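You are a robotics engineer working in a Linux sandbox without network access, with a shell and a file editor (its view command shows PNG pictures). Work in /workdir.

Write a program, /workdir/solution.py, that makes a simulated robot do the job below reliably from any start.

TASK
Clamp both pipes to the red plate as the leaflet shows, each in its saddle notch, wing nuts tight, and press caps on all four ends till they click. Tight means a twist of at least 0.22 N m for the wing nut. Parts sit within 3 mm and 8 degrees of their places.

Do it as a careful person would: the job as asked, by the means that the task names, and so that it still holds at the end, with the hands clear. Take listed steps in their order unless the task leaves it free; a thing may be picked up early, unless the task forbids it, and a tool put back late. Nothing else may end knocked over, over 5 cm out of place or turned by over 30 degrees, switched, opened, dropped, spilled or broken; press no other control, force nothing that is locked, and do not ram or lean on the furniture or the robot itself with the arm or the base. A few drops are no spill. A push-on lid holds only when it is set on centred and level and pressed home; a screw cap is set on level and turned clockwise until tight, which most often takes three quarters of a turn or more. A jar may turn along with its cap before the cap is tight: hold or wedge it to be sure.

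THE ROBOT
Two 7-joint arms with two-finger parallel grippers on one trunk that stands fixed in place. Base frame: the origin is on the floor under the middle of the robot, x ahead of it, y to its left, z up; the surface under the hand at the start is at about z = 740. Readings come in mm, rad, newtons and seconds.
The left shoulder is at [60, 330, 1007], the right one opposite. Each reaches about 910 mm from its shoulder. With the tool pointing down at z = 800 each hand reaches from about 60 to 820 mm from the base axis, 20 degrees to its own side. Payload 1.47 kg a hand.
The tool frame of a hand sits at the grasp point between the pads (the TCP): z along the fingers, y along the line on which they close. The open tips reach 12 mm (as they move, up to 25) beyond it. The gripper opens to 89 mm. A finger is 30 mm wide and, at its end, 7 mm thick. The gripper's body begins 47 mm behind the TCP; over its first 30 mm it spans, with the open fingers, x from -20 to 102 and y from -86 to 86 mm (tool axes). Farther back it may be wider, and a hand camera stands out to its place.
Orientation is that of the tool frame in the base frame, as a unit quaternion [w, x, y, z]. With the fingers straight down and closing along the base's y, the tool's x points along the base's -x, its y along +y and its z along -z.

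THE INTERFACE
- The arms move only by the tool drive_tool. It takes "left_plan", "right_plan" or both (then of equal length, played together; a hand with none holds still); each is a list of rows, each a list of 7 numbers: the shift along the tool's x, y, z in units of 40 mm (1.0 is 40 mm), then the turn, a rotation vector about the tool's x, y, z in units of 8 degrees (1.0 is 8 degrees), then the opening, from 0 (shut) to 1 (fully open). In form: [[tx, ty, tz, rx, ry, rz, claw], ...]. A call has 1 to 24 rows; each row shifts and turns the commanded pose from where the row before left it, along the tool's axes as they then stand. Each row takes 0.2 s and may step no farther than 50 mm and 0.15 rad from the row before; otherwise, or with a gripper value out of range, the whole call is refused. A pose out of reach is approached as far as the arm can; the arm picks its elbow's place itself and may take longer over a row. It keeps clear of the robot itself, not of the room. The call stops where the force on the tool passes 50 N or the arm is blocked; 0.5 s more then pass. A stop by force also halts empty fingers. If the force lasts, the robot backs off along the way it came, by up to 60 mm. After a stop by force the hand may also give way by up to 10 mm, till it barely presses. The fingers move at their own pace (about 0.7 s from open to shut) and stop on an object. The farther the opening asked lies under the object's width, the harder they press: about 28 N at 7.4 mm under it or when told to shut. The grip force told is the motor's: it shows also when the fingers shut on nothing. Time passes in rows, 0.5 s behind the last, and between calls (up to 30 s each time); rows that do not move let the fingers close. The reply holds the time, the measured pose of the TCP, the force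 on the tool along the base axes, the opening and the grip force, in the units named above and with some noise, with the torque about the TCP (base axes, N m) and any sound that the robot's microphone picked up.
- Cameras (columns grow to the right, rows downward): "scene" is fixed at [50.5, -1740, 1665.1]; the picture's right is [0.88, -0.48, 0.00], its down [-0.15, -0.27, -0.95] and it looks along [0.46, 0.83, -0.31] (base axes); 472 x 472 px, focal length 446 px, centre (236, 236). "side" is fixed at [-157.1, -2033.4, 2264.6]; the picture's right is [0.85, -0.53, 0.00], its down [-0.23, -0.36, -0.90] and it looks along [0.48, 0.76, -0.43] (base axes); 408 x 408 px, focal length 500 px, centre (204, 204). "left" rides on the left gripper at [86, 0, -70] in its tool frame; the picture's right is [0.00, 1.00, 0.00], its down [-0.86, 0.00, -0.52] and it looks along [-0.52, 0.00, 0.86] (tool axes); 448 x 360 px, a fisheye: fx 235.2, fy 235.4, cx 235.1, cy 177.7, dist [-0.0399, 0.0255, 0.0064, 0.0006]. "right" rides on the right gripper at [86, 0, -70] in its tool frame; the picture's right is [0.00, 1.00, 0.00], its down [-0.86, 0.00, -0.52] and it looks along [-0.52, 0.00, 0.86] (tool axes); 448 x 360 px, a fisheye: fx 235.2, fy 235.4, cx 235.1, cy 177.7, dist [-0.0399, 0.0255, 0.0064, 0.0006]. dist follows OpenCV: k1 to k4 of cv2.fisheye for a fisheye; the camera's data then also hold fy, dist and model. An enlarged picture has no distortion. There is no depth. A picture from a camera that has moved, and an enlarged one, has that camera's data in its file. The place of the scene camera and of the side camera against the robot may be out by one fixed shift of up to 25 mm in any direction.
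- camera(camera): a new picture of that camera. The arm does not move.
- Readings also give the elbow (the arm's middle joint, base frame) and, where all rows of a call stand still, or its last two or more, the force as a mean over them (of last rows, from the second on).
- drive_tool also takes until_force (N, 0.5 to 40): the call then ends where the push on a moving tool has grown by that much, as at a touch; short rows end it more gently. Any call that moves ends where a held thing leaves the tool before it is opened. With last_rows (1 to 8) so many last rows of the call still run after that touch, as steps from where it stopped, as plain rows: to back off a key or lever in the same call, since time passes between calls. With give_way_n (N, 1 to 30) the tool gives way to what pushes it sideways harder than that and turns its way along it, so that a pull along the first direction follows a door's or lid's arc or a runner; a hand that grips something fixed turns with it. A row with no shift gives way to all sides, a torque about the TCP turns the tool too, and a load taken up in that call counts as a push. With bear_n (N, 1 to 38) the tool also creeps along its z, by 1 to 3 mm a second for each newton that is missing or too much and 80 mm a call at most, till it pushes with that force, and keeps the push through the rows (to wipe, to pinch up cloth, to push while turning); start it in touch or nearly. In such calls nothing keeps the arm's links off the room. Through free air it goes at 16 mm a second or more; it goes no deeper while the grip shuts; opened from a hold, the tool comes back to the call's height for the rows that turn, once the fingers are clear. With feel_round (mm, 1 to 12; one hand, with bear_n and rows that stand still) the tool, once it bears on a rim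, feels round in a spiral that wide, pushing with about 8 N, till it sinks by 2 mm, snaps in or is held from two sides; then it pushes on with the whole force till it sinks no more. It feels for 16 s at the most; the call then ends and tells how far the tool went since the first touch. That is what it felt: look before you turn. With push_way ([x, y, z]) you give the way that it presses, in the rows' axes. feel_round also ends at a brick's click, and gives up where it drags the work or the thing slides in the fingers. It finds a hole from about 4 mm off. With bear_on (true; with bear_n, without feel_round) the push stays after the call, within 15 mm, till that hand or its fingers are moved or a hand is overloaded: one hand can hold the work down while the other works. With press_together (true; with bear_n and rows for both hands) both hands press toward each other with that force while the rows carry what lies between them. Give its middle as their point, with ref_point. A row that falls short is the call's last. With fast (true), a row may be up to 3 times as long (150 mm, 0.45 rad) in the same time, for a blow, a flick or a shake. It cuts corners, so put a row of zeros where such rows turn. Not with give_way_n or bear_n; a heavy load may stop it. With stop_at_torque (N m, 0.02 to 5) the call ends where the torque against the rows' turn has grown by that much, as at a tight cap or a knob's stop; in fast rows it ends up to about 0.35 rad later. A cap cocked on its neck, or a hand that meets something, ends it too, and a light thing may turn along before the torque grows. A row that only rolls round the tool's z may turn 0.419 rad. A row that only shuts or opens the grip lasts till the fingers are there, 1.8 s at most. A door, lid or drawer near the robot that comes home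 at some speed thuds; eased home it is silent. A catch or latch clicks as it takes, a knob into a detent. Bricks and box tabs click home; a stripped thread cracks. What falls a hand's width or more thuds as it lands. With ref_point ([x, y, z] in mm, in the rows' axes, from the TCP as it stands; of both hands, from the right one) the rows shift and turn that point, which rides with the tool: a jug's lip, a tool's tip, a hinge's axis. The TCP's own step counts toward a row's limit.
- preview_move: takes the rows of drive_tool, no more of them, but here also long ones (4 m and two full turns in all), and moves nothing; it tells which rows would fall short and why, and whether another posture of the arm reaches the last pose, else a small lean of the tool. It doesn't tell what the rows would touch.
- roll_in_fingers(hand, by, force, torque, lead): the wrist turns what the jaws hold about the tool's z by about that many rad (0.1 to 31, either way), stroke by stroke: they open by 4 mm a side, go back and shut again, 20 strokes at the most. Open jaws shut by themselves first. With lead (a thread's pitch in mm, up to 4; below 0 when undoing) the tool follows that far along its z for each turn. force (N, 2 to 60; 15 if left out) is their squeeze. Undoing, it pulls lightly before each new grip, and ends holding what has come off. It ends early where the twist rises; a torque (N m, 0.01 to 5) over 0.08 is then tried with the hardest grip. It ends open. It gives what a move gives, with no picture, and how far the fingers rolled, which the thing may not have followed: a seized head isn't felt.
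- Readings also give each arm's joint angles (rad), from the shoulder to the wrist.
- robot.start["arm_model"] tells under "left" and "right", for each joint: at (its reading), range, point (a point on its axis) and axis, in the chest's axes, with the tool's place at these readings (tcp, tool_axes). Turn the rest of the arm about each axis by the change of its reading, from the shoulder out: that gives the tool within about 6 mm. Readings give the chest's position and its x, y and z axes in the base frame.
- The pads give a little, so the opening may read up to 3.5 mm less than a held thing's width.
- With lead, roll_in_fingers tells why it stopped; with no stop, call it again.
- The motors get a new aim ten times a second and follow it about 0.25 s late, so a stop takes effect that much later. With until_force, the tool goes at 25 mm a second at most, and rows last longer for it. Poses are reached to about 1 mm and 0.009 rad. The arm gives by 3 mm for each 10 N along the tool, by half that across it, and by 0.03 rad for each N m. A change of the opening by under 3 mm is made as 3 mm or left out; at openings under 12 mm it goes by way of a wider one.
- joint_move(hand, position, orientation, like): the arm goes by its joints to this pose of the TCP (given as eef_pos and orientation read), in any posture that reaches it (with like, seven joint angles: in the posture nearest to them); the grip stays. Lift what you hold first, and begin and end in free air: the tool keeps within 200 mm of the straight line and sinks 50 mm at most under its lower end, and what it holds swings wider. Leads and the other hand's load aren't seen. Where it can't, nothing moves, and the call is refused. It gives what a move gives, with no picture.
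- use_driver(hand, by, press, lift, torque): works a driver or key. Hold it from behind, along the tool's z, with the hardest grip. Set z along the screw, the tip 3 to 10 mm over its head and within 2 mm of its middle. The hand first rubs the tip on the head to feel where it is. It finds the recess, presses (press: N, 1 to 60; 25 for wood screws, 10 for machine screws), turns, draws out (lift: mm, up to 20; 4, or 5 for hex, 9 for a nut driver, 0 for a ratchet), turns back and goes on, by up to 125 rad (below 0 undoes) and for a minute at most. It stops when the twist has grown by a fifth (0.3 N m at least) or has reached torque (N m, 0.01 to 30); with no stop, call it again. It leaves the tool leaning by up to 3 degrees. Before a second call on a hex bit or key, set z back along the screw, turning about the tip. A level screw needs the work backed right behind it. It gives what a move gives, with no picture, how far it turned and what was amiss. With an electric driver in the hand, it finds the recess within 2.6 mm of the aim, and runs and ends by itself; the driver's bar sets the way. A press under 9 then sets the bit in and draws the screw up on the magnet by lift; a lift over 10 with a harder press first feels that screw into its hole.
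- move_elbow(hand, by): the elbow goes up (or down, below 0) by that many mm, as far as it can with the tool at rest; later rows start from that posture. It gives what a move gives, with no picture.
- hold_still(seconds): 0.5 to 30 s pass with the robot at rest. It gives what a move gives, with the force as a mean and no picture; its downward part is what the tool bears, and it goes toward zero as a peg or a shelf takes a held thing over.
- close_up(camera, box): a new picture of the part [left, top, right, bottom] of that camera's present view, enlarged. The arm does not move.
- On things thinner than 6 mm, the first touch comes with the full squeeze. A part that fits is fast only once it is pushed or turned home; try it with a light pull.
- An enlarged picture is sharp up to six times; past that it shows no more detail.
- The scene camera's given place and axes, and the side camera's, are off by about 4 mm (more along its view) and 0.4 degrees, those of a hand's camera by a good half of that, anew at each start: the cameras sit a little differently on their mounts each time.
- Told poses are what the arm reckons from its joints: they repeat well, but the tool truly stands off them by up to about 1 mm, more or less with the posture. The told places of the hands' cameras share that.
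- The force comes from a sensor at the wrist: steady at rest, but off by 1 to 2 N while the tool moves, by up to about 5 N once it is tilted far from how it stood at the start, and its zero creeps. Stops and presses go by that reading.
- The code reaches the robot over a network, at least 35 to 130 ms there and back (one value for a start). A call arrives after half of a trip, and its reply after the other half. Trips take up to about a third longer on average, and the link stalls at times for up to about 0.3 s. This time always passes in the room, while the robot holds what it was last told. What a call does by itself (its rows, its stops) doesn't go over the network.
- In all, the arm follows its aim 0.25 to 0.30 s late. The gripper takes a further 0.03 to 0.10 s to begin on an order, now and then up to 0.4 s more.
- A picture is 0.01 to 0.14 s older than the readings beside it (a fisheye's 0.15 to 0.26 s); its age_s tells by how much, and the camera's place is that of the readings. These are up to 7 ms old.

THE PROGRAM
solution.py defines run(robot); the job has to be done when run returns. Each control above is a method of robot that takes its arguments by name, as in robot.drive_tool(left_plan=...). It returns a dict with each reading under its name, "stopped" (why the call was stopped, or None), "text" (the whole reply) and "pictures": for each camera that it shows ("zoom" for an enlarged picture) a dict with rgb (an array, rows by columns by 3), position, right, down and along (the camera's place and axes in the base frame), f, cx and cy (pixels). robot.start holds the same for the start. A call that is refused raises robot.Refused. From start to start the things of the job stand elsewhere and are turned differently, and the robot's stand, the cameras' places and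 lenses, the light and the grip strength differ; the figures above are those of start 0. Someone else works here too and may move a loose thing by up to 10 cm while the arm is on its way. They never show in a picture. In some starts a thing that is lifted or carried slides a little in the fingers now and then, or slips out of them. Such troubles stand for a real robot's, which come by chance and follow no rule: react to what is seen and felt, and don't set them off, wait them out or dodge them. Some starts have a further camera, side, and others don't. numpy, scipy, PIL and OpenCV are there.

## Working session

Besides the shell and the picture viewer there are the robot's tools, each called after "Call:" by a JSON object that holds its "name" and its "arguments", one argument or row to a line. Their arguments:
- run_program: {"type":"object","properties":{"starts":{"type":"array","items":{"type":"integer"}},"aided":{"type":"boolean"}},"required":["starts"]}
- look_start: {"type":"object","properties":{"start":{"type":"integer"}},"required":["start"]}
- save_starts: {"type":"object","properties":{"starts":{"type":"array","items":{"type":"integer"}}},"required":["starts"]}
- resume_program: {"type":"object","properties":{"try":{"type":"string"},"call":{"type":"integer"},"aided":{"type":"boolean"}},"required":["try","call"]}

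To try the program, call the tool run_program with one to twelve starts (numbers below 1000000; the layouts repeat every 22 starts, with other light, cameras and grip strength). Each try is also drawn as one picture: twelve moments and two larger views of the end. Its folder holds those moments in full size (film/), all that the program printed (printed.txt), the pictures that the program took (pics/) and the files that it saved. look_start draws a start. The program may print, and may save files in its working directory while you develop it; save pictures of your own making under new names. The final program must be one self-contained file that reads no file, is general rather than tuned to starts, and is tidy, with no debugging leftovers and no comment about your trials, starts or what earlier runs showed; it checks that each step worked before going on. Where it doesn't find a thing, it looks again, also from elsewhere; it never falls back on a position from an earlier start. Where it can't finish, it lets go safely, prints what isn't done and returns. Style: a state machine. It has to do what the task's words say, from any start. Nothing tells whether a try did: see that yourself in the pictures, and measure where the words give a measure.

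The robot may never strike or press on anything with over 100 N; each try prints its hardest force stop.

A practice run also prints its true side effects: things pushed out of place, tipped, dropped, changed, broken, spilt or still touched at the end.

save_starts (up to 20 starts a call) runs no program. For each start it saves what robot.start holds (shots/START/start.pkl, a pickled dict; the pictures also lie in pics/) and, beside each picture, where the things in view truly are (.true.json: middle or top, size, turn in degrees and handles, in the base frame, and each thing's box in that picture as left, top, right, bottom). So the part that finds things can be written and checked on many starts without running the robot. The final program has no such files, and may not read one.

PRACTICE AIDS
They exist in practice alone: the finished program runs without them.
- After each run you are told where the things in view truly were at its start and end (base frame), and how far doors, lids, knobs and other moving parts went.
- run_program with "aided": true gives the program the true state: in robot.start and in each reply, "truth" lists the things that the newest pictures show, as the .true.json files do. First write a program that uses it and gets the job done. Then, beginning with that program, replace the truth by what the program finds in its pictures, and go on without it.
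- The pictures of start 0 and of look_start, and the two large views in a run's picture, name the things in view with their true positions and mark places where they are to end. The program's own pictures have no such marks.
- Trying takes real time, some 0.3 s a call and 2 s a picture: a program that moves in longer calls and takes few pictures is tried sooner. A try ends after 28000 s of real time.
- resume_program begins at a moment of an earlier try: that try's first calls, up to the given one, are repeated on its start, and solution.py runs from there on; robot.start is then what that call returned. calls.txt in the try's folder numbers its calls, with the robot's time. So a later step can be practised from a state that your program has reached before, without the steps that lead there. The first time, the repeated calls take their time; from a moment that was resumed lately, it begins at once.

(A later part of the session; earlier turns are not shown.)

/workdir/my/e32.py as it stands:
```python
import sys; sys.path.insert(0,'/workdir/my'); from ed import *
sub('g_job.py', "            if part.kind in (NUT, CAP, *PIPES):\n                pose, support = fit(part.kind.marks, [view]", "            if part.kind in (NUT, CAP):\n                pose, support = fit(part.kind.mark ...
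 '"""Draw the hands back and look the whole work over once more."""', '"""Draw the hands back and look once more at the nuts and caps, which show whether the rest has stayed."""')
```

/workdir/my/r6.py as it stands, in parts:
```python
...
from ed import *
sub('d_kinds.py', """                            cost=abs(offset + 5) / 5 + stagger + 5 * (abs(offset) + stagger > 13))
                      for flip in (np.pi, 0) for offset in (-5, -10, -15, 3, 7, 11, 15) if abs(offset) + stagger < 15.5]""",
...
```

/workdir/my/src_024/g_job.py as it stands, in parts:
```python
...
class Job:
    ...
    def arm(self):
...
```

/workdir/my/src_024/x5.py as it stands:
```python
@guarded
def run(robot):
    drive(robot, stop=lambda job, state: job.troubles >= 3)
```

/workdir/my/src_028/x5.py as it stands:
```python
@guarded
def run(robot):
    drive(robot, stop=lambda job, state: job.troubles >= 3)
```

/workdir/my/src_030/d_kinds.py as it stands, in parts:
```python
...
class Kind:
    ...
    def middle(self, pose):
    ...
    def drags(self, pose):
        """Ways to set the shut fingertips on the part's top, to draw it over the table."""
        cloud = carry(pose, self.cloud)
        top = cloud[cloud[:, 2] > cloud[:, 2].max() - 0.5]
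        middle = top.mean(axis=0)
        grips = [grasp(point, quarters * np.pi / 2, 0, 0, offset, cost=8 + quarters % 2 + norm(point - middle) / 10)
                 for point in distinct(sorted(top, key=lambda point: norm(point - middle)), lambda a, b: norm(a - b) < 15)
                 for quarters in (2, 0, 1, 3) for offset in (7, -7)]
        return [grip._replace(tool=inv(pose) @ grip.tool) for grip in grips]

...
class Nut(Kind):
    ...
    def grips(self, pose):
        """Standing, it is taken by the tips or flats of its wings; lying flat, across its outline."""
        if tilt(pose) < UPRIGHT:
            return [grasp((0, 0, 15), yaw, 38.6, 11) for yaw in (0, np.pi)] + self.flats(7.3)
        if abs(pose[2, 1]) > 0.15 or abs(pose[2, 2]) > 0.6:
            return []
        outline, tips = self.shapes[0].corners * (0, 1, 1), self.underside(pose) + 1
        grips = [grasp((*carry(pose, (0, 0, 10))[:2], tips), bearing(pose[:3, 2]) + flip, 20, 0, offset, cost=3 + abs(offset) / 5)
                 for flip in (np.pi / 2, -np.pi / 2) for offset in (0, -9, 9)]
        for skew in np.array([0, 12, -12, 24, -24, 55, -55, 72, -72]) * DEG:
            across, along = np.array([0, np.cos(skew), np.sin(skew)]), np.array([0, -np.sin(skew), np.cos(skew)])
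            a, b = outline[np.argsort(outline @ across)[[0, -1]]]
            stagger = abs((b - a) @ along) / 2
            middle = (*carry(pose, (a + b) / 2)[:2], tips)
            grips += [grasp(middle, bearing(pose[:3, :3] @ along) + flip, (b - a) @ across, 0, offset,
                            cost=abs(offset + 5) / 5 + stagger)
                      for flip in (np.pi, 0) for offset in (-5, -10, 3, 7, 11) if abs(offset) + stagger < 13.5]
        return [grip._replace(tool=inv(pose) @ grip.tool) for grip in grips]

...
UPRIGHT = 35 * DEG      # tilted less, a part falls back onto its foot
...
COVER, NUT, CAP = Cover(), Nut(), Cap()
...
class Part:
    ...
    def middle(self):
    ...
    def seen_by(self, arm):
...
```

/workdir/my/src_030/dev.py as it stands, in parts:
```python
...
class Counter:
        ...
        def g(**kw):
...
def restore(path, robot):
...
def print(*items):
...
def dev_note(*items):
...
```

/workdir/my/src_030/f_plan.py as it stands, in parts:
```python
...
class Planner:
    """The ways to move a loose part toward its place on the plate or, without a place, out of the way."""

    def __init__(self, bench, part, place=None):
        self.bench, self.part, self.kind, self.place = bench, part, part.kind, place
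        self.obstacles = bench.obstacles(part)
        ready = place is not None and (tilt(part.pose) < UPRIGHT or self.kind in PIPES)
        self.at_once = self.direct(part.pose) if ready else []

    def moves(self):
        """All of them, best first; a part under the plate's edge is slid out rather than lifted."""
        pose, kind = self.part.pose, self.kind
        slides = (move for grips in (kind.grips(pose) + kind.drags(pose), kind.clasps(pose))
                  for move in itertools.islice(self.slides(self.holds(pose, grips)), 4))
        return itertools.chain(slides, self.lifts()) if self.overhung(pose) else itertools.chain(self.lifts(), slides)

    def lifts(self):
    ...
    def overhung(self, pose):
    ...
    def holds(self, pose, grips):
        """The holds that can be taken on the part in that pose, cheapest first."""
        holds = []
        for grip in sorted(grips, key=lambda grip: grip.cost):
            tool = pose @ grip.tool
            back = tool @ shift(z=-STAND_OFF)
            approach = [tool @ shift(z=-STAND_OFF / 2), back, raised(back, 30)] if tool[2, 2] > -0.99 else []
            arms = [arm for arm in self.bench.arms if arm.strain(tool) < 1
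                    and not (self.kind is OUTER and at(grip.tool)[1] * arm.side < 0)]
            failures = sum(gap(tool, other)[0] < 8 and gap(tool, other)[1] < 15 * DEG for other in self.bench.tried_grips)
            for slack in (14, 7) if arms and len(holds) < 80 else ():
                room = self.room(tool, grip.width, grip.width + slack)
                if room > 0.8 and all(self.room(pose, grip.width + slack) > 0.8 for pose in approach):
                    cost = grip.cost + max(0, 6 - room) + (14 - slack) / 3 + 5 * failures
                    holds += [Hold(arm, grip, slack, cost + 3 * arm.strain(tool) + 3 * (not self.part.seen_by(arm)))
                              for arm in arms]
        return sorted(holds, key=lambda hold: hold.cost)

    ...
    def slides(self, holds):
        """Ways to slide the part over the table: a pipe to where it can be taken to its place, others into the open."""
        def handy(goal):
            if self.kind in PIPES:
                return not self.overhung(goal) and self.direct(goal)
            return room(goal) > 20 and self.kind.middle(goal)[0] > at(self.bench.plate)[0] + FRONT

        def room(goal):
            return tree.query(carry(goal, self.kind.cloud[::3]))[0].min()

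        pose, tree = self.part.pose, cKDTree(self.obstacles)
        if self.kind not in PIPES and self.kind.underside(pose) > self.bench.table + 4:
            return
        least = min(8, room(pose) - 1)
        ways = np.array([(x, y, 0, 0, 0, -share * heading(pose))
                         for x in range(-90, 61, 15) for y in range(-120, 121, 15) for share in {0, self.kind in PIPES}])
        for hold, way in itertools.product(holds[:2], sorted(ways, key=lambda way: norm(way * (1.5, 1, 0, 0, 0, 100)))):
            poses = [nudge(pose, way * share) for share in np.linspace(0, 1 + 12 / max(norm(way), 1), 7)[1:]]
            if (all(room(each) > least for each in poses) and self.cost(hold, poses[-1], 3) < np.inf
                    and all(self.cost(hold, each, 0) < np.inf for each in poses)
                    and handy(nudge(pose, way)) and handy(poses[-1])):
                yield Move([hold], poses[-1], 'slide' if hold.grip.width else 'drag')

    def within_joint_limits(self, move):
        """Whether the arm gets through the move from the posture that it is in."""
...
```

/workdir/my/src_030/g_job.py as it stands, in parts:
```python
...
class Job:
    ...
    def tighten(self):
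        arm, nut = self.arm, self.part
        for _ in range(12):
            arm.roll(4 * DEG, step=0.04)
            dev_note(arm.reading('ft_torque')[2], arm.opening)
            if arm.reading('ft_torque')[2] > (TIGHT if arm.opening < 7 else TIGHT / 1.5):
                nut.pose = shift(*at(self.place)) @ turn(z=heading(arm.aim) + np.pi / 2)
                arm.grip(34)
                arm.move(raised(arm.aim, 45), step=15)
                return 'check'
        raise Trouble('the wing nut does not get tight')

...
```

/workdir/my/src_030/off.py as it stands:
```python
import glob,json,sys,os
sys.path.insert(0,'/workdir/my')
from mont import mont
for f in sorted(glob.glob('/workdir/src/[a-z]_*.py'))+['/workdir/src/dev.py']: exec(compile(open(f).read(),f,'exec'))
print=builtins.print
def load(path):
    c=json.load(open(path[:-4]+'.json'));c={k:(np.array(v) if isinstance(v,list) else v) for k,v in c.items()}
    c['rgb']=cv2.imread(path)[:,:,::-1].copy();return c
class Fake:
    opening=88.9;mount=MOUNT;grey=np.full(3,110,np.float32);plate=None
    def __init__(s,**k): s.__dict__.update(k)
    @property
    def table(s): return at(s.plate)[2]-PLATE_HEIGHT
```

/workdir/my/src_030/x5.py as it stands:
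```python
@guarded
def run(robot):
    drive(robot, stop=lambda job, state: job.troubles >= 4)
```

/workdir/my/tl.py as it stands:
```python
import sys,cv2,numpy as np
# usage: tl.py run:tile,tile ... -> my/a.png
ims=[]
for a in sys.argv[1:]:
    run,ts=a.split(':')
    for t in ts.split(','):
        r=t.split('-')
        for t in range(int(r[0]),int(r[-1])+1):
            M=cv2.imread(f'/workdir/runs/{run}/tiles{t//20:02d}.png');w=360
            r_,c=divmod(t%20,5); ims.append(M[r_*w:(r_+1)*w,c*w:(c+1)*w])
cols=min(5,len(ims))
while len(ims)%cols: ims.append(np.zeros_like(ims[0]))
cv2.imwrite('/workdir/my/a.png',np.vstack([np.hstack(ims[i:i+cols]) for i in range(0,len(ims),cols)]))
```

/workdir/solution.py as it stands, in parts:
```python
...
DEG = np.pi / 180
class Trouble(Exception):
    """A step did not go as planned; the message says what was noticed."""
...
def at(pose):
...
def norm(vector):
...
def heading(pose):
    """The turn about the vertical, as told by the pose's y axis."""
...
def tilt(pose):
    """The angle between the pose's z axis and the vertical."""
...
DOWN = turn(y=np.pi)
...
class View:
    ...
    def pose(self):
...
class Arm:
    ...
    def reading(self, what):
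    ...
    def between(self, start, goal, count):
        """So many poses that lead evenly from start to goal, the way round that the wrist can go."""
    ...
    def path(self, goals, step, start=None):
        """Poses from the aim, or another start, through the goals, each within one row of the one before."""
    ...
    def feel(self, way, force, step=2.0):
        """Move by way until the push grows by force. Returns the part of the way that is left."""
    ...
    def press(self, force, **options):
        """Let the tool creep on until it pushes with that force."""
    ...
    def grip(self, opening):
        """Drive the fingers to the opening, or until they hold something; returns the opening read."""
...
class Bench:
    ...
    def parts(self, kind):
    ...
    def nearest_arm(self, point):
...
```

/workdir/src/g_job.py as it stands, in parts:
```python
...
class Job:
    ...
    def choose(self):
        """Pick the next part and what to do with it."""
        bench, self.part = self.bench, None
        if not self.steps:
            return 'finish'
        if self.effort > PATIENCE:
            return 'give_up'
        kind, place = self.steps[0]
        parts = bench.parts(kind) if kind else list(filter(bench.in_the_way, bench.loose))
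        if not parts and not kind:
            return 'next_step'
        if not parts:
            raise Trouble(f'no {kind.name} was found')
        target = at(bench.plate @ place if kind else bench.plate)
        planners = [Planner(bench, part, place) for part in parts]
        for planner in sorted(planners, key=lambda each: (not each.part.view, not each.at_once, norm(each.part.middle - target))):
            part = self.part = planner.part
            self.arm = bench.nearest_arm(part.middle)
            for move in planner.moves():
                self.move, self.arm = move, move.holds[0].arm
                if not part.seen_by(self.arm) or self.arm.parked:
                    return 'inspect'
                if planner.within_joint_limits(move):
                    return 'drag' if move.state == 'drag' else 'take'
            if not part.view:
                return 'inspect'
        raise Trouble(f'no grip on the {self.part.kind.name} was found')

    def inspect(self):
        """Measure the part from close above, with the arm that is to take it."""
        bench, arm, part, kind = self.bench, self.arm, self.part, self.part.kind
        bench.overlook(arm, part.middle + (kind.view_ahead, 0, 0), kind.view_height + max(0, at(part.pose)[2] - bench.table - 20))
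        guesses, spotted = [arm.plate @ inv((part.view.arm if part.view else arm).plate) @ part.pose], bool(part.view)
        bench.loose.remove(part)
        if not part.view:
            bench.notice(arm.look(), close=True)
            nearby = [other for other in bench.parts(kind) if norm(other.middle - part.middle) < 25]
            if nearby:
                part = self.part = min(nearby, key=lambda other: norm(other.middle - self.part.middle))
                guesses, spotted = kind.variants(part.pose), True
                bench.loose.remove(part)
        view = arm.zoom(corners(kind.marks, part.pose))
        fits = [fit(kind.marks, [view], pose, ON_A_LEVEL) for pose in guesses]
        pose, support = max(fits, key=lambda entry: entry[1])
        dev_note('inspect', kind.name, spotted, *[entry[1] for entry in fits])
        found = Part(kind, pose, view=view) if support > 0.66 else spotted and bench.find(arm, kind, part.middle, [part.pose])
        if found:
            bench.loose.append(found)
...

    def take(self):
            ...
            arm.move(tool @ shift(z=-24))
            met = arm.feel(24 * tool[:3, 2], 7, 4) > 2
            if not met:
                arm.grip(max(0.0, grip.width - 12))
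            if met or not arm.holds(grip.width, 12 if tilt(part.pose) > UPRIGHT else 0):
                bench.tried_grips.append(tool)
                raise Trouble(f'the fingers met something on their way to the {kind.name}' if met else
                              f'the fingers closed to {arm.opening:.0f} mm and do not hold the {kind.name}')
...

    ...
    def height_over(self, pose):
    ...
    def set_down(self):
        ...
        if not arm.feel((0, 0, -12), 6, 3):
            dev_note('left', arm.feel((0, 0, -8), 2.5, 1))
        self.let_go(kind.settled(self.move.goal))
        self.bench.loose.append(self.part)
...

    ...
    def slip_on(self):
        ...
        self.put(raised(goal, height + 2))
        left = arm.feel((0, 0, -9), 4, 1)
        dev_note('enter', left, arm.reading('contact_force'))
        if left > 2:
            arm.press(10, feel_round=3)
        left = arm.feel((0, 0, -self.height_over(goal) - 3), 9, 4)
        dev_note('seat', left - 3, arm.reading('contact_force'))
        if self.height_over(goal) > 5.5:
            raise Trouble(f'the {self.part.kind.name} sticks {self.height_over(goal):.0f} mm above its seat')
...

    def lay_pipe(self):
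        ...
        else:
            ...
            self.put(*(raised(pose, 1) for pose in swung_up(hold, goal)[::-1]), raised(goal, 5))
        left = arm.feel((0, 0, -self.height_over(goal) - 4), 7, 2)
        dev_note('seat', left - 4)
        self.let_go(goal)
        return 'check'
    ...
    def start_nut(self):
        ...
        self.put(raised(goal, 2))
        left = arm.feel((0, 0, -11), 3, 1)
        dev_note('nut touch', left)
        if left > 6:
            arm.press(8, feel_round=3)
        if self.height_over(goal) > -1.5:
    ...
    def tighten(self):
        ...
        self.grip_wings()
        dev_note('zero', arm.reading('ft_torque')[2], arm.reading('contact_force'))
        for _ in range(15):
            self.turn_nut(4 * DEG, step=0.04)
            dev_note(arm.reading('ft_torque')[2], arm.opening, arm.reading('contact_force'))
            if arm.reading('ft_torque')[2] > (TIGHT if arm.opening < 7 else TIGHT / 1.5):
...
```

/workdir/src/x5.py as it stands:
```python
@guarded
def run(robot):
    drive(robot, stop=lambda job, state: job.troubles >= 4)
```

```bash
cd /workdir; cat > my/e33.py <<'EOF'
import sys; sys.path.insert(0,'/workdir/my'); from ed import *
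sub('d_kinds.py',
 "cost=8 + quarters % 2 + norm(point - middle) / 10)", "cost=6 + quarters % 2 + abs(offset) / 4 + norm(point - middle) / 10)",
 "for quarters in (2, 0, 1, 3) for offset in (7, -7)]", "for quarters in (2, 0, 1, 3) for offset in (7, -7, 11, -11)]",
 """(b - a) @ across, 0, offset,
                            cost=abs(offset + 5) / 5 + stagger)
                      for flip in (np.pi, 0) for offset in (-5, -10, 3, 7, 11) if abs(offset) + stagger < 13.5]""",
 """(b - a) @ across, 0, offset, lean * DEG,
                            cost=abs(offset + 5) / 5 + stagger + lean / 3)
                      for flip, offset, lean in itertools.product((np.pi, 0), (-5, -10, 3, 7, 11), (0, 7))
                      if abs(offset) + stagger < 13.5]""")
sub('f_plan.py',
 '''    """The ways to move a loose part toward its place on the plate or, without a place, out of the way."""

    def __init__(self, bench, part, place=None):
        self.bench, self.part, self.kind, self.place = bench, part, part.kind, place
''','''    """The ways to move a loose part toward its place on the plate or, without a place, out of the way.

    margin is the least room that the hand must have where it takes the part.
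    """

    def __init__(self, bench, part, place=None, margin=0.8):
        self.bench, self.part, self.kind, self.place, self.margin = bench, part, part.kind, place, margin
''',
 '''            for slack in (14, 7) if arms and len(holds) < 80 else ():
                room = self.room(tool, grip.width, grip.width + slack)
                if room > 0.8 and all(self.room(pose, grip.width + slack) > 0.8 for pose in approach):
                    cost = grip.cost + max(0, 6 - room) + (14 - slack) / 3 + 5 * failures
''','''            slacks = (14, 7) if grip.width else (0,)
            for slack in slacks if arms and len(holds) < 80 else ():
                room = self.room(tool, grip.width, grip.width + slack)
                if room > self.margin and all(self.room(pose, grip.width + slack) > self.margin for pose in approach):
                    cost = grip.cost + max(0, 6 - room) + (slacks[0] - slack) / 3 + 5 * failures
''',
 "all(self.cost(hold, each, 0) < np.inf for each in poses)", "all(self.cost(hold, each, self.margin - 0.8) < np.inf for each in poses)")
between('g_job.py', "        target = at(bench.plate @ place if kind else bench.plate)", "    def inspect(self):", '''        target = at(bench.plate @ place if kind else bench.plate)
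        for margin in (0.8, -1.5):
            planners = [Planner(bench, part, place, margin) for part in parts]
            planners.sort(key=lambda each: (not each.part.view, not each.at_once, norm(each.part.middle - target)))
            for state in filter(None, map(self.adopt, planners)):
                return state
        raise Trouble(f'no grip on the {self.part.kind.name} was found')

    def adopt(self, planner):
        """Settle on the planner's best move that the arm can make. Returns the state that begins it, or None."""
        part = self.part = planner.part
        self.arm = self.bench.nearest_arm(part.middle)
        for move in planner.moves():
            self.move, self.arm = move, move.holds[0].arm
            if not part.seen_by(self.arm) or self.arm.parked:
                return 'inspect'
            if planner.within_joint_limits(move):
                return 'drag' if move.state == 'drag' else 'take'
        return None if part.view else 'inspect'

''')
sub('g_job.py',
 '''            met = arm.feel(24 * tool[:3, 2], 7, 4) > 2
            if not met:
                arm.grip(max(0.0, grip.width - 12))
            if met or not arm.holds(grip.width, 12 if tilt(part.pose) > UPRIGHT else 0):
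''','''            met = arm.feel(24 * tool[:3, 2], 7, 4) > 2
            doubt = 12 if tilt(part.pose) > UPRIGHT else 0
            if not met:
                arm.grip(max(0.0, grip.width - 12 - doubt))
            if met or not arm.holds(grip.width, doubt):
''',
 "            dev_note('left', arm.feel((0, 0, -8), 2.5, 1))\n", "            arm.feel((0, 0, -8), 2.5, 1)\n",
 '''        left = arm.feel((0, 0, -9), 4, 1)
        dev_note('enter', left, arm.reading('contact_force'))
        if left > 2:
            arm.press(10, feel_round=3)
        left = arm.feel((0, 0, -self.height_over(goal) - 3), 9, 4)
        dev_note('seat', left - 3, arm.reading('contact_force'))
''','''        if arm.feel((0, 0, -9), 4, 1) > 2:
            arm.press(10, feel_round=3)
        arm.feel((0, 0, -self.height_over(goal) - 3), 9, 4)
        dev_note('seat', self.height_over(goal), arm.reading('contact_force'))
''',
 '''        left = arm.feel((0, 0, -self.height_over(goal) - 4), 7, 2)
        dev_note('seat', left - 4)
''','''        arm.feel((0, 0, -self.height_over(goal) - 4), 7, 2)
        dev_note('seat', self.height_over(goal))
''',
 '''        left = arm.feel((0, 0, -11), 3, 1)
        dev_note('nut touch', left)
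        if left > 6:
''','''        if arm.feel((0, 0, -11), 3, 1) > 6:
''',
 "        dev_note('zero', arm.reading('ft_torque')[2], arm.reading('contact_force'))\n", "",
 "dev_note(arm.reading('ft_torque')[2], arm.opening, arm.reading('contact_force'))", "dev_note(arm.reading('ft_torque')[2], arm.opening)")
EOF
python3 my/e33.py
cat > my/mk.sh <<'EOF'
#!/bin/bash
# usage: mk.sh [experiment.py]  (no argument: the final program)
cd /workdir/src
if [ -z "$1" ]; then cat [a-z]_*.py | grep -v 'dev_note\|dev_trace' > ../solution.py; else cat [a-z]_*.py dev.py "$1" > ../solution.py; fi
python3 -c "import ast;ast.parse(open('/workdir/solution.py').read())"
EOF
bash my/mk.sh; wc solution.py; python3 -m pyflakes solution.py; awk 'length>125' solution.py | wc -l; cd src; cat > t9.py <<'EOF'
exec(open('off.py').read())
for r,n,xy in (('031_start39',127,(506,-220)),('031_start63',84,(450,-63)),('031_start38',82,(446,-289)),('031_start22',83,(498,71))):
    job,st=restore(f'/workdir/runs/{r}/job{n:04d}.pkl',None); b=job.bench
    part=min(b.parts(NUT),key=lambda p:norm(p.middle[:2]-xy))
    t=time.time(); P=Planner(b,part); print(r,part.middle,P.overhung(part.pose), 'holds', [len(P.holds(part.pose,g(part.pose))) for g in (part.kind.grips,part.kind.drags,part.kind.clasps)])
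    for m in itertools.islice(P.moves(),0,5,4):
        h=m.holds[0]; T=part.pose@h.grip.tool
        print('     ',m.state,h.arm.name,round(h.grip.width,1),h.slack,round(h.cost,1),round(h.grip.cost,1),'room',round(P.room(T,h.grip.width,h.grip.width+h.slack),1),'tool',at(T),'lean',round(tilt(T@DOWN)/DEG),'yaw',round(heading(T)/DEG),'goal',at(m.goal),round(time.time()-t,1))
EOF
ls ../runs/031_start{63,38,22}/job008*; python3 t9.py
```

```text
  2208  13104 107921 solution.py
13
../runs/031_start22/job0083.pkl
../runs/031_start38/job0082.pkl
../runs/031_start38/job0088.pkl
../runs/031_start63/job0080.pkl
../runs/031_start63/job0084.pkl
031_start39 [ 506.44 -220.4   747.3 ] True holds [8, 5, 0]
      slide right 36.5 14 10.3 8.5 room 4.2 tool [ 495.7  -230.44  766.06] lean 7 yaw -147 goal [ 470.28 -193.09  747.59] 2.7
      set_down right 36.5 14 10.3 8.5 room 4.2 tool [ 495.7  -230.44  766.06] lean 7 yaw -147 goal [482.22  91.32 747.44] 4.5
031_start63 [458.31 -64.16 748.27] True holds [0, 24, 0]
      drag left 0 0 7.8 7.8 room 11.0 tool [443.33 -63.42 781.21] lean 0 yaw 180 goal [408.03 -63.39 748.56] 3.2
031_start38 [ 449.93 -281.08  747.9 ] True holds [20, 10, 20]
      slide right 31.1 14 6.8 5.2 room 4.4 tool [ 451.17 -276.91  765.41] lean 0 yaw -170 goal [ 405.65 -308.97  748.19] 2.6
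      slide right 15.6 14 5.1 4.9 room 5.8 tool [ 439.09 -278.28  765.97] lean 2 yaw 155 goal [ 404.38 -288.6   748.19] 3.8
031_start22 [498.86  62.83 748.19] True holds [28, 24, 52]
      slide left 20 14 7.5 4.8 room 10.6 tool [490.03  60.4  766.07] lean 0 yaw 5 goal [462.8    0.38 748.48] 4.0
      slide left 15.6 14 6.6 3.9 room 9.2 tool [491.71  64.32 766.26] lean 2 yaw 5 goal [462.8    0.38 748.48] 5.7
python3.13: No module named pyflakes
```

```bash
cd /workdir; bash my/mk.sh x5.py
```

```text
(no output)
```

Call:
{"name": "run_program", "arguments": {
  "starts": [61,83,85,107,60,44,23,24,25,26,27,28]
}}

```text
start 61: the program ran to its end; ended at 1189 s after 774 calls; force stops 0; side effects: none; picture: runs/032_start61/film.png
truly, at the start (base frame, mm): 
truly, at the end (base frame, mm): clamp half middle [560.0, -15.0, 777.0], turned -90.0 degrees; clamp half middle [561.0, -185.0, 777.0], turned -90.0 degrees; short pipe middle [554.0, -100.0, 784.0], turned -90.0 degrees; long pipe middle [574.0, -100.0, 784.0], turned -90.0 degrees; clamp half middle [560.0, -185.0, 791.0], turned -90.0 degrees; clamp half middle [561.0, -15.0, 791.0], turned -90.0 degrees; cover plate middle [561.0, -15.0, 800.0], turned -90.0 degrees; cover plate middle [561.0, -185.0, 800.0], turned 92.0 degrees; wing nut middle [560.0, -15.0, 812.0], turned 98.0 degrees; wing nut middle [560.0, -185.0, 812.0], turned 180.0 degrees; pipe cap middle [470.0, 4.0, 784.0], turned -90.0 degrees; pipe cap middle [470.0, -36.0, 783.0], turned -90.0 degrees; pipe cap middle [471.0, -166.0, 783.0], turned -90.0 degrees; pipe cap middle [471.0, -206.0, 784.0], turned -90.0 degrees; parts board middle [439.0, -404.0, 748.0], turned -87.0 degrees; leaflet middle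 [923.0, -139.0, 873.0], turned -87.0 degrees
take: the wing nut no longer lies as it was seen
STOP 774 end steps left 0 skipped 0

start 83: the program ran to its end; ended at 1218 s after 760 calls; force stops 0; side effects: none; picture: runs/032_start83/film.png
truly, at the start (base frame, mm): 
truly, at the end (base frame, mm): clamp half middle [560.0, -15.0, 777.0], turned -90.0 degrees; clamp half middle [561.0, -185.0, 777.0], turned -90.0 degrees; short pipe middle [554.0, -100.0, 784.0], turned -90.0 degrees; long pipe middle [574.0, -100.0, 784.0], turned -90.0 degrees; clamp half middle [561.0, -185.0, 791.0], turned -90.0 degrees; clamp half middle [561.0, -15.0, 791.0], turned 90.0 degrees; cover plate middle [561.0, -15.0, 800.0], turned -90.0 degrees; cover plate middle [561.0, -185.0, 800.0], turned 90.0 degrees; wing nut middle [560.0, -15.0, 812.0], turned 96.0 degrees; wing nut middle [560.0, -185.0, 812.0], turned 174.0 degrees; pipe cap middle [471.0, 5.0, 784.0], turned -90.0 degrees; pipe cap middle [470.0, -35.0, 783.0], turned -90.0 degrees; pipe cap middle [471.0, -165.0, 783.0], turned -90.0 degrees; pipe cap middle [470.0, -205.0, 784.0], turned -90.0 degrees; parts board middle [440.0, -401.0, 748.0], turned -87.0 degrees; leaflet middle [923.0, -139.0, 873.0], turned -87.0 degrees
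STOP 760 end steps left 0 skipped 0

start 85: the program ran to its end; ended at 1127 s after 739 calls; force stops 0; side effects: none; picture: runs/032_start85/film.png
truly, at the start (base frame, mm): 
truly, at the end (base frame, mm): clamp half middle [510.0, 85.0, 777.0], turned 90.0 degrees; clamp half middle [510.0, -85.0, 777.0], turned -91.0 degrees; short pipe middle [504.0, 0.0, 784.0], turned -90.0 degrees; long pipe middle [524.0, 0.0, 784.0], turned -90.0 degrees; clamp half middle [511.0, -85.0, 791.0], turned 90.0 degrees; clamp half middle [510.0, 85.0, 792.0], turned 89.0 degrees; cover plate middle [505.0, 2.0, 768.0], turned 77.0 degrees; cover plate middle [511.0, -85.0, 800.0], turned 90.0 degrees; wing nut middle [510.0, -85.0, 812.0], turned -111.0 degrees; wing nut middle [510.0, 85.0, 813.0], turned 176.0 degrees; pipe cap middle [421.0, 105.0, 784.0], turned -90.0 degrees; pipe cap middle [421.0, 65.0, 785.0], turned -90.0 degrees; pipe cap middle [420.0, -65.0, 784.0], turned -90.0 degrees; pipe cap middle [420.0, -105.0, 784.0], turned -90.0 degrees; parts board middle [362.0, -302.0, 748.0], turned -88.0 degrees; leaflet middle [807.0, -72.0, 873.0], turned -94.0 degrees
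slip_on: the left arm was stopped: stopped in row 22 (left hand): the held thing left the tool; the commanded 
STOP 739 end steps left 0 skipped 0

start 107: the program ran to its end; ended at 1181 s after 744 calls; force stops 0; side effects: none; picture: runs/032_start107/film.png
truly, at the start (base frame, mm): 
truly, at the end (base frame, mm): clamp half middle [511.0, 85.0, 777.0], turned 90.0 degrees; clamp half middle [510.0, -85.0, 777.0], turned -91.0 degrees; short pipe middle [504.0, 0.0, 784.0], turned -90.0 degrees; long pipe middle [524.0, 0.0, 784.0], turned -90.0 degrees; clamp half middle [511.0, -85.0, 791.0], turned 90.0 degrees; clamp half middle [511.0, 85.0, 791.0], turned 90.0 degrees; cover plate middle [511.0, 85.0, 800.0], turned 90.0 degrees; cover plate middle [510.0, -85.0, 800.0], turned 90.0 degrees; wing nut middle [510.0, -85.0, 812.0], turned 9.0 degrees; wing nut middle [510.0, 85.0, 812.0], turned 123.0 degrees; pipe cap middle [420.0, 105.0, 784.0], turned -90.0 degrees; pipe cap middle [421.0, 65.0, 783.0], turned -90.0 degrees; pipe cap middle [420.0, -65.0, 783.0], turned -90.0 degrees; pipe cap middle [421.0, -105.0, 784.0], turned -90.0 degrees; parts board middle [362.0, -299.0, 748.0], turned -88.0 degrees; leaflet middle [807.0, -72.0, 873.0], turned -94.0 degrees
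tighten: the left arm fell short by 3 mm
STOP 744 end steps left 0 skipped 0

start 60: the program ran to its end; ended at 1144 s after 768 calls; force stops 0; side effects: none; picture: runs/032_start60/film.png
truly, at the start (base frame, mm): 
truly, at the end (base frame, mm): clamp half middle [510.0, -65.0, 777.0], turned 91.0 degrees; clamp half middle [510.0, -235.0, 777.0], turned 91.0 degrees; short pipe middle [504.0, -150.0, 784.0], turned -89.0 degrees; long pipe middle [524.0, -150.0, 784.0], turned -90.0 degrees; clamp half middle [510.0, -235.0, 791.0], turned -90.0 degrees; clamp half middle [511.0, -65.0, 791.0], turned 90.0 degrees; cover plate middle [510.0, -65.0, 800.0], turned -90.0 degrees; cover plate middle [511.0, -235.0, 800.0], turned 90.0 degrees; wing nut middle [510.0, -65.0, 812.0], turned -175.0 degrees; wing nut middle [510.0, -235.0, 812.0], turned -7.0 degrees; pipe cap middle [420.0, -45.0, 784.0], turned -90.0 degrees; pipe cap middle [419.0, -86.0, 783.0], turned -89.0 degrees; pipe cap middle [421.0, -216.0, 783.0], turned -89.0 degrees; pipe cap middle [421.0, -255.0, 784.0], turned -90.0 degrees; parts board middle [435.0, -495.0, 748.0], turned -99.0 degrees; leaflet middle [852.0, -67.0, 873.0], turned -88.0 degrees
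slip_on: the lower saddle sticks 6 mm above its seat
take: the outer pipe no longer lies as it was seen
set_down: the right arm was stopped: stopped in row 13 (right hand): the held thing left the tool; the command
STOP 768 end steps left 0 skipped 0

start 44: the program ran to its end; ended at 1216 s after 759 calls; force stops 0; side effects: none; picture: runs/032_start44/film.png
truly, at the start (base frame, mm): 
truly, at the end (base frame, mm): clamp half middle [560.0, -85.0, 777.0], turned 90.0 degrees; clamp half middle [561.0, 85.0, 777.0], turned 90.0 degrees; short pipe middle [554.0, 0.0, 784.0], turned -90.0 degrees; long pipe middle [574.0, 0.0, 784.0], turned -90.0 degrees; clamp half middle [560.0, -85.0, 791.0], turned -90.0 degrees; clamp half middle [561.0, 85.0, 791.0], turned 90.0 degrees; cover plate middle [561.0, 85.0, 800.0], turned 90.0 degrees; cover plate middle [561.0, -85.0, 800.0], turned 90.0 degrees; wing nut middle [560.0, -85.0, 812.0], turned -173.0 degrees; wing nut middle [560.0, 85.0, 812.0], turned 126.0 degrees; pipe cap middle [470.0, 105.0, 784.0], turned -90.0 degrees; pipe cap middle [471.0, 65.0, 783.0], turned -90.0 degrees; pipe cap middle [471.0, -65.0, 783.0], turned -90.0 degrees; pipe cap middle [471.0, -105.0, 784.0], turned -90.0 degrees; parts board middle [418.0, -299.0, 748.0], turned -94.0 degrees; leaflet middle [912.0, -14.0, 873.0], turned -87.0 degrees
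take: the fingers closed to 56 mm and do not hold the upper saddle
STOP 759 end steps left 0 skipped 0

start 23: the program ran to its end; ended at 502 s after 302 calls; force stops 0; side effects: none; picture: runs/032_start23/film.png
truly, at the start (base frame, mm): 
truly, at the end (base frame, mm): 
take: the wing nut no longer lies as it was seen
lay_pipe: the left arm was stopped: stopped in row 9 (right hand): the held thing left the tool; the commanded
choose: no grip on the outer pipe was found
choose: no grip on the outer pipe was found
choose: no grip on the outer pipe was found
STOP 302 recover steps left 11 skipped 0

start 24: the program ran to its end; ended at 1164 s after 781 calls; force stops 0; side effects: none; picture: runs/032_start24/film.png
truly, at the start (base frame, mm): 
truly, at the end (base frame, mm): clamp half middle [510.0, -185.0, 777.0], turned 90.0 degrees; clamp half middle [510.0, -15.0, 777.0], turned 91.0 degrees; short pipe middle [504.0, -100.0, 784.0], turned -89.0 degrees; long pipe middle [524.0, -100.0, 784.0], turned -90.0 degrees; clamp half middle [510.0, -185.0, 791.0], turned -90.0 degrees; clamp half middle [511.0, -15.0, 791.0], turned 90.0 degrees; cover plate middle [511.0, -185.0, 800.0], turned -90.0 degrees; cover plate middle [511.0, -15.0, 800.0], turned -90.0 degrees; wing nut middle [510.0, -185.0, 812.0], turned 2.0 degrees; wing nut middle [510.0, -15.0, 812.0], turned -154.0 degrees; pipe cap middle [420.0, 5.0, 784.0], turned -90.0 degrees; pipe cap middle [419.0, -36.0, 783.0], turned -89.0 degrees; pipe cap middle [421.0, -166.0, 783.0], turned -89.0 degrees; pipe cap middle [421.0, -205.0, 784.0], turned -90.0 degrees; parts board middle [393.0, -342.0, 748.0], turned -107.0 degrees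; leaflet middle [859.0, 6.0, 873.0], turned -84.0 degrees
lay_pipe: the right arm was stopped: stopped in row 20 (right hand): the held thing left the tool; the command
STOP 781 end steps left 0 skipped 0

start 25: the program ran to its end; ended at 1305 s after 848 calls; force stops 0; side effects: none; picture: runs/032_start25/film.png
truly, at the start (base frame, mm): 
truly, at the end (base frame, mm): clamp half middle [511.0, -85.0, 777.0], turned 90.0 degrees; clamp half middle [509.0, 85.0, 777.0], turned -90.0 degrees; short pipe middle [504.0, 0.0, 784.0], turned -90.0 degrees; long pipe middle [524.0, 0.0, 784.0], turned -90.0 degrees; clamp half middle [511.0, -85.0, 791.0], turned 90.0 degrees; clamp half middle [511.0, 85.0, 791.0], turned 90.0 degrees; cover plate middle [510.0, 85.0, 800.0], turned 90.0 degrees; cover plate middle [511.0, -85.0, 800.0], turned 90.0 degrees; wing nut middle [510.0, 85.0, 812.0], turned 126.0 degrees; wing nut middle [510.0, -85.0, 812.0], turned -79.0 degrees; pipe cap middle [421.0, 105.0, 784.0], turned -90.0 degrees; pipe cap middle [420.0, 65.0, 783.0], turned -90.0 degrees; pipe cap middle [421.0, -65.0, 783.0], turned -90.0 degrees; pipe cap middle [421.0, -105.0, 784.0], turned -90.0 degrees; parts board middle [414.0, -341.0, 748.0], turned -73.0 degrees; leaflet middle [854.0, 92.0, 873.0], turned -90.0 degrees
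take: the left arm was stopped: stopped in row 5 (left hand): the held thing left the tool; the commanded pose
start_nut: the right arm was stopped: stopped in row 10 (right hand): the held thing left the tool; the comman
start_nut: the right arm was stopped: stopped in row 5 (right hand): the held thing left the tool; the command
take: the fingers closed to 11 mm and do not hold the wing nut
STOP 848 end steps left 0 skipped 0

start 26: the program ran to its end; ended at 1167 s after 749 calls; force stops 0; side effects: none; picture: runs/032_start26/film.png
truly, at the start (base frame, mm): 
truly, at the end (base frame, mm): clamp half middle [611.0, -134.0, 777.0], turned 90.0 degrees; clamp half middle [610.0, 36.0, 777.0], turned -90.0 degrees; short pipe middle [604.0, -49.0, 784.0], turned -90.0 degrees; long pipe middle [624.0, -49.0, 784.0], turned -90.0 degrees; clamp half middle [611.0, -134.0, 791.0], turned -90.0 degrees; clamp half middle [611.0, 36.0, 791.0], turned 90.0 degrees; cover plate middle [610.0, 36.0, 800.0], turned -90.0 degrees; cover plate middle [610.0, -134.0, 800.0], turned -90.0 degrees; wing nut middle [610.0, -135.0, 812.0], turned -178.0 degrees; wing nut middle [610.0, 35.0, 812.0], turned 130.0 degrees; pipe cap middle [520.0, 55.0, 784.0], turned -90.0 degrees; pipe cap middle [521.0, 16.0, 783.0], turned -90.0 degrees; pipe cap middle [520.0, -114.0, 783.0], turned -90.0 degrees; pipe cap middle [521.0, -155.0, 784.0], turned -90.0 degrees; parts board middle [506.0, -338.0, 748.0], turned -94.0 degrees; leaflet middle [960.0, -163.0, 873.0], turned -87.0 degrees
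STOP 749 end steps left 0 skipped 0

start 27: the program ran to its end; ended at 1194 s after 770 calls; force stops 0; side effects: none; picture: runs/032_start27/film.png
truly, at the start (base frame, mm): 
truly, at the end (base frame, mm): clamp half middle [561.0, -35.0, 777.0], turned -90.0 degrees; clamp half middle [560.0, 135.0, 777.0], turned 90.0 degrees; short pipe middle [554.0, 50.0, 784.0], turned -90.0 degrees; long pipe middle [574.0, 50.0, 784.0], turned -90.0 degrees; clamp half middle [561.0, -35.0, 791.0], turned -90.0 degrees; clamp half middle [561.0, 135.0, 791.0], turned 90.0 degrees; cover plate middle [560.0, -35.0, 800.0], turned -90.0 degrees; cover plate middle [559.0, 135.0, 800.0], turned -90.0 degrees; wing nut middle [560.0, 135.0, 812.0], turned 136.0 degrees; wing nut middle [560.0, -35.0, 813.0], turned 152.0 degrees; pipe cap middle [471.0, 155.0, 784.0], turned -90.0 degrees; pipe cap middle [470.0, 115.0, 783.0], turned -90.0 degrees; pipe cap middle [470.0, -15.0, 784.0], turned -90.0 degrees; pipe cap middle [471.0, -55.0, 784.0], turned -90.0 degrees; parts board middle [458.0, -320.0, 748.0], turned -112.0 degrees; leaflet middle [866.0, 66.0, 873.0], turned -89.0 degrees
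slip_on: the left arm was stopped: stopped in row 11 (left hand): the held thing left the tool; the commanded 
take: the right arm was stopped: stopped in row 5 (right hand): the held thing left the tool; the commanded po
STOP 770 end steps left 0 skipped 0

start 28: the program ran to its end; ended at 1102 s after 735 calls; force stops 0; side effects: none; picture: runs/032_start28/film.png
truly, at the start (base frame, mm): 
truly, at the end (base frame, mm): clamp half middle [560.0, -66.0, 777.0], turned 90.0 degrees; clamp half middle [560.0, -236.0, 777.0], turned -90.0 degrees; short pipe middle [554.0, -150.0, 784.0], turned -90.0 degrees; long pipe middle [574.0, -150.0, 784.0], turned -90.0 degrees; clamp half middle [561.0, -235.0, 791.0], turned -90.0 degrees; clamp half middle [560.0, -65.0, 791.0], turned -90.0 degrees; cover plate middle [559.0, -65.0, 800.0], turned 90.0 degrees; cover plate middle [560.0, -235.0, 800.0], turned 90.0 degrees; wing nut middle [560.0, -235.0, 812.0], turned 174.0 degrees; wing nut middle [560.0, -65.0, 812.0], turned -174.0 degrees; pipe cap middle [471.0, -45.0, 784.0], turned -90.0 degrees; pipe cap middle [470.0, -86.0, 783.0], turned -90.0 degrees; pipe cap middle [471.0, -216.0, 783.0], turned -90.0 degrees; pipe cap middle [470.0, -255.0, 784.0], turned -90.0 degrees; parts board middle [435.0, -447.0, 748.0], turned -85.0 degrees; leaflet middle [901.0, -225.0, 873.0], turned -96.0 degrees
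take: the outer pipe no longer lies as it was seen
STOP 735 end steps left 0 skipped 0
```

```bash
cd /workdir; cat > my/f.sh <<'EOF'
#!/bin/bash
# f.sh run before after
grep -vE "^    (shove|zero|final|touch|hexagon|mouth|enter|joints)" /workdir/runs/$1/log.txt | cut -c1-190 | grep -B$2 -A$3 -E "^([a-z_]+:|EXC)"; echo ======
EOF
chmod +x my/f.sh; my/f.sh 032_start85 4 48; my/f.sh 032_start23 5 14
```

```text
    inspect cover plate True 0.92
[277 t55] take cover plate [ 359. -185.  756.] tilt 0 [('l', 68, 14, 0.0)] > slip_on [510.  85. 797.] tilt 0
    again cover plate d [-0.06  0.   -0.51] r [-0.    0.   -0.12] 0.88 0.97
[284 t57] slip_on 
slip_on: the left arm was stopped: stopped in row 22 (left hand): the held thing left the tool; the commanded pose is now the measured one
[285 t57] recover 
[290 t57] search 
    seek 0.22 0.22 0.22
    fits 0.86
    found cover plate [510.34  84.93 794.26] rv [-0.11  0.28 -0.33]
    check cover plate d [ 0.25 -0.15 -3.23] r [-0.11  0.28 -0.36] 0.80
    inspect cover plate True 0.90
[308 t62] take cover plate [ 360. -233.  756.] tilt 0 [('l', 68, 14, 1.3)] > slip_on [510. -85. 797.] tilt 0
    again cover plate d [ 0.    0.02 -0.08] r [-0.    0.   -0.11] 0.84 0.97
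[314 t64] slip_on 
    held cover plate d [0.46 0.05 0.43] r [ 0. -0. -0.] 0.92
    seat -3.00 [-0.4  1.6  5.7]
    check cover plate d [ 1.31 -0.09  1.62] r [  -0.     -0.   -179.96] 0.86
    inspect wing nut True 0.66
    seek 0.69 0.58 0.54
    fits 0.94 0.46 0.40 0.40 0.94 0.34 0.94 0.37
[338 t91] take wing nut [463. 229. 740.] tilt 0 [('l', 38, 14, 0.0)] > start_nut [510.  85. 815.] tilt 0
    again wing nut d [0.05 0.11 0.1 ] r [ 0.   -0.    0.09] 1.00 0.98
[345 t93] start_nut 
    held wing nut d [-0.09  0.06 -0.08] r [ 0.  0. -0.] 1.00
    stroke 1 7.39 1.00 d [0.77 0.27 0.58] r [-0.    0.    0.84]
    stroke 2 6.08 1.00 d [ 0.08  0.89 -1.3 ] r [-0.   -0.   -0.02]
    short [-2.48  3.93  0.21] 0.97 [ 0.5 -0.4 -0.3] [ 0.66  0.3  -0.17  2.04  0.06  0.82  2.46]
    stroke 10 1.11 0.98 d [-0.1   0.73 -0.57] r [-0.  -0.  -0.2]
    stroke 11 0.27 0.99 d [-0.2   0.73 -0.84] r [-0.   -0.   -0.26]
[422 t105] tighten 
    stroke 12 0.16 0.98 d [-0.43  0.24  0.38] r [ 0.    0.   -0.23]
    0.29 4.10
    0.75 4.90
    check wing nut d [0.8  0.3  0.05] r [  0.    -0.   -93.79] 0.94
    inspect wing nut True 0.90
[442 t108] take wing nut [388. -10. 739.] tilt 0 [('r', 38, 14, 0.0)] > start_nut [510. -85. 815.] tilt 0
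    again wing nut d [0.13 0.09 1.39] r [-0.  0.  0.] 1.00 0.76
[448 t110] start_nut 
    held wing nut d [-0.99 -0.26 -0.96] r [-0.  0.  0.] 0.58
    held wing nut d [-0.34  0.04 -1.95] r [-1.25  4.54  0.85] 0.74
    press ['stopped in row 2 (right hand): it sank and bears again, or is held from two sides; the commanded pose is now the measured one']
    stroke 1 7.86 1.00 d [ 0.24  0.32 -1.26] r [-0.    0.    2.97]
    short [-1.19 -1.81 -2.28] 0.44 [ 0.5 -0.2  0.3] [-0.19  0.39  0.74  2.03 -0.35  0.86 -2.34]
    stroke 2 6.87 0.99 d [ 0.05  0.23 -0.99] r [ 0.    0.   -0.06]
    short [ 3.39 -0.93  0.56] 0.26 [ 0.2 -0.3  0. ] [-0.1   0.37  0.63  2.02 -0.28  0.84 -2.36]
    stroke 12 0.58 0.99 d [ 0.    0.33 -0.69] r [-0.    0.    0.04]
[533 t124] tighten 
    stroke 13 0.27 1.00 d [-0.11  0.24 -0.11] r [-0.    0.    0.03]
    0.23 4.30
    0.28 4.30
    0.37 4.30
    0.36 4.30
======
[51 t14] survey 
    counts [1, 1, 2, 2, 2, 4, 2]
    inspect wing nut True 0.91 0.58
[84 t16] take wing nut [451. -29. 748.] tilt 92 [('l', 38, 14, 1.5)] > set_down [402. -41. 744.] tilt 27
    again wing nut d [ 0.01 -0.    0.09] r [-0.    0.   -0.01] 0.00 0.92
take: the wing nut no longer lies as it was seen
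[87 t18] recover 
[94 t18] search 
    inspect wing nut True 0.94 0.60
[101 t20] take wing nut [446.  27. 748.] tilt 92 [('r', 38, 14, 2.5)] > set_down [402. -41. 744.] tilt 27
    again wing nut d [-0.03  0.19 -0.09] r [0.   0.   0.21] 0.75 0.95
[108 t22] set_down 
    inspect upper saddle True 1.00
[121 t23] take upper saddle [461.  99. 741.] tilt 0 [('r', 67, 14, 0.0)] > slide [438. 122. 741.] tilt 0
    again upper saddle d [-0.3  -0.08  0.04] r [-0.   -0.   -0.01] 1.00 1.00
[126 t25] slide 
    inspect lower saddle True 1.00
[138 t26] take lower saddle [364. 310. 740.] tilt 0 [('l', 67, 14, 0.8)] > slip_on [510.  34. 769.] tilt 0
    again lower saddle d [-0.12 -0.01 -0.13] r [-0.    0.    0.01] 1.00 1.00
[144 t28] slip_on 
--
    inspect outer pipe True 0.93
[206 t41] take outer pipe [464. 283. 751.] tilt 1 [('l', 16, 14, 0.0), ('r', 16, 14, 6.2)] > lay_pipe [440. -51. 783.] tilt 0
    again outer pipe d [ 0.37 -0.2   0.42] r [-0.   -0.    0.13] 0.69 0.95
    short [-3.15 -0.35 -0.5 ] 0.45 [ 0.1 -0.2 -0.2] [ 0.64  0.91  0.35  1.24 -0.3   1.06  1.06]
[218 t43] lay_pipe 
lay_pipe: the left arm was stopped: stopped in row 9 (right hand): the held thing left the tool; the commanded pose is now the measured one
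[219 t43] recover 
[230 t43] search 
    inspect outer pipe True 0.90
choose: no grip on the outer pipe was found
[236 t44] recover 
[241 t44] search 
    seek 6 0.54 0.54 0.35
    seek 6 0.61 0.61 0.48
    fits 0.36 0.27 0.38 0.29
[258 t56] survey 
    counts [0, 1, 0, 2, 2, 4, 2]
    inspect outer pipe True 0.93
choose: no grip on the outer pipe was found
[290 t57] recover 
[296 t57] search 
    inspect outer pipe True 0.93
choose: no grip on the outer pipe was found
STOP 302 recover steps left 11 skipped 0
======
```

```bash
cd /workdir; python3 my/tl.py 032_start85:57-61 032_start23:43,56,57; ls runs/032_start23/pics | tail -8; ls runs/032_start23/film
```

```text
331_zoom.json
331_zoom.png
340_left.json
340_left.png
343_left.json
343_left.png
344_zoom.json
344_zoom.png
00_0s.png
01_29s.png
02_57s.png
03_86s.png
04_110s.png
05_144s.png
06_174s.png
07_217s.png
08_269s.png
09_333s.png
10_416s.png
11_502s.png
```

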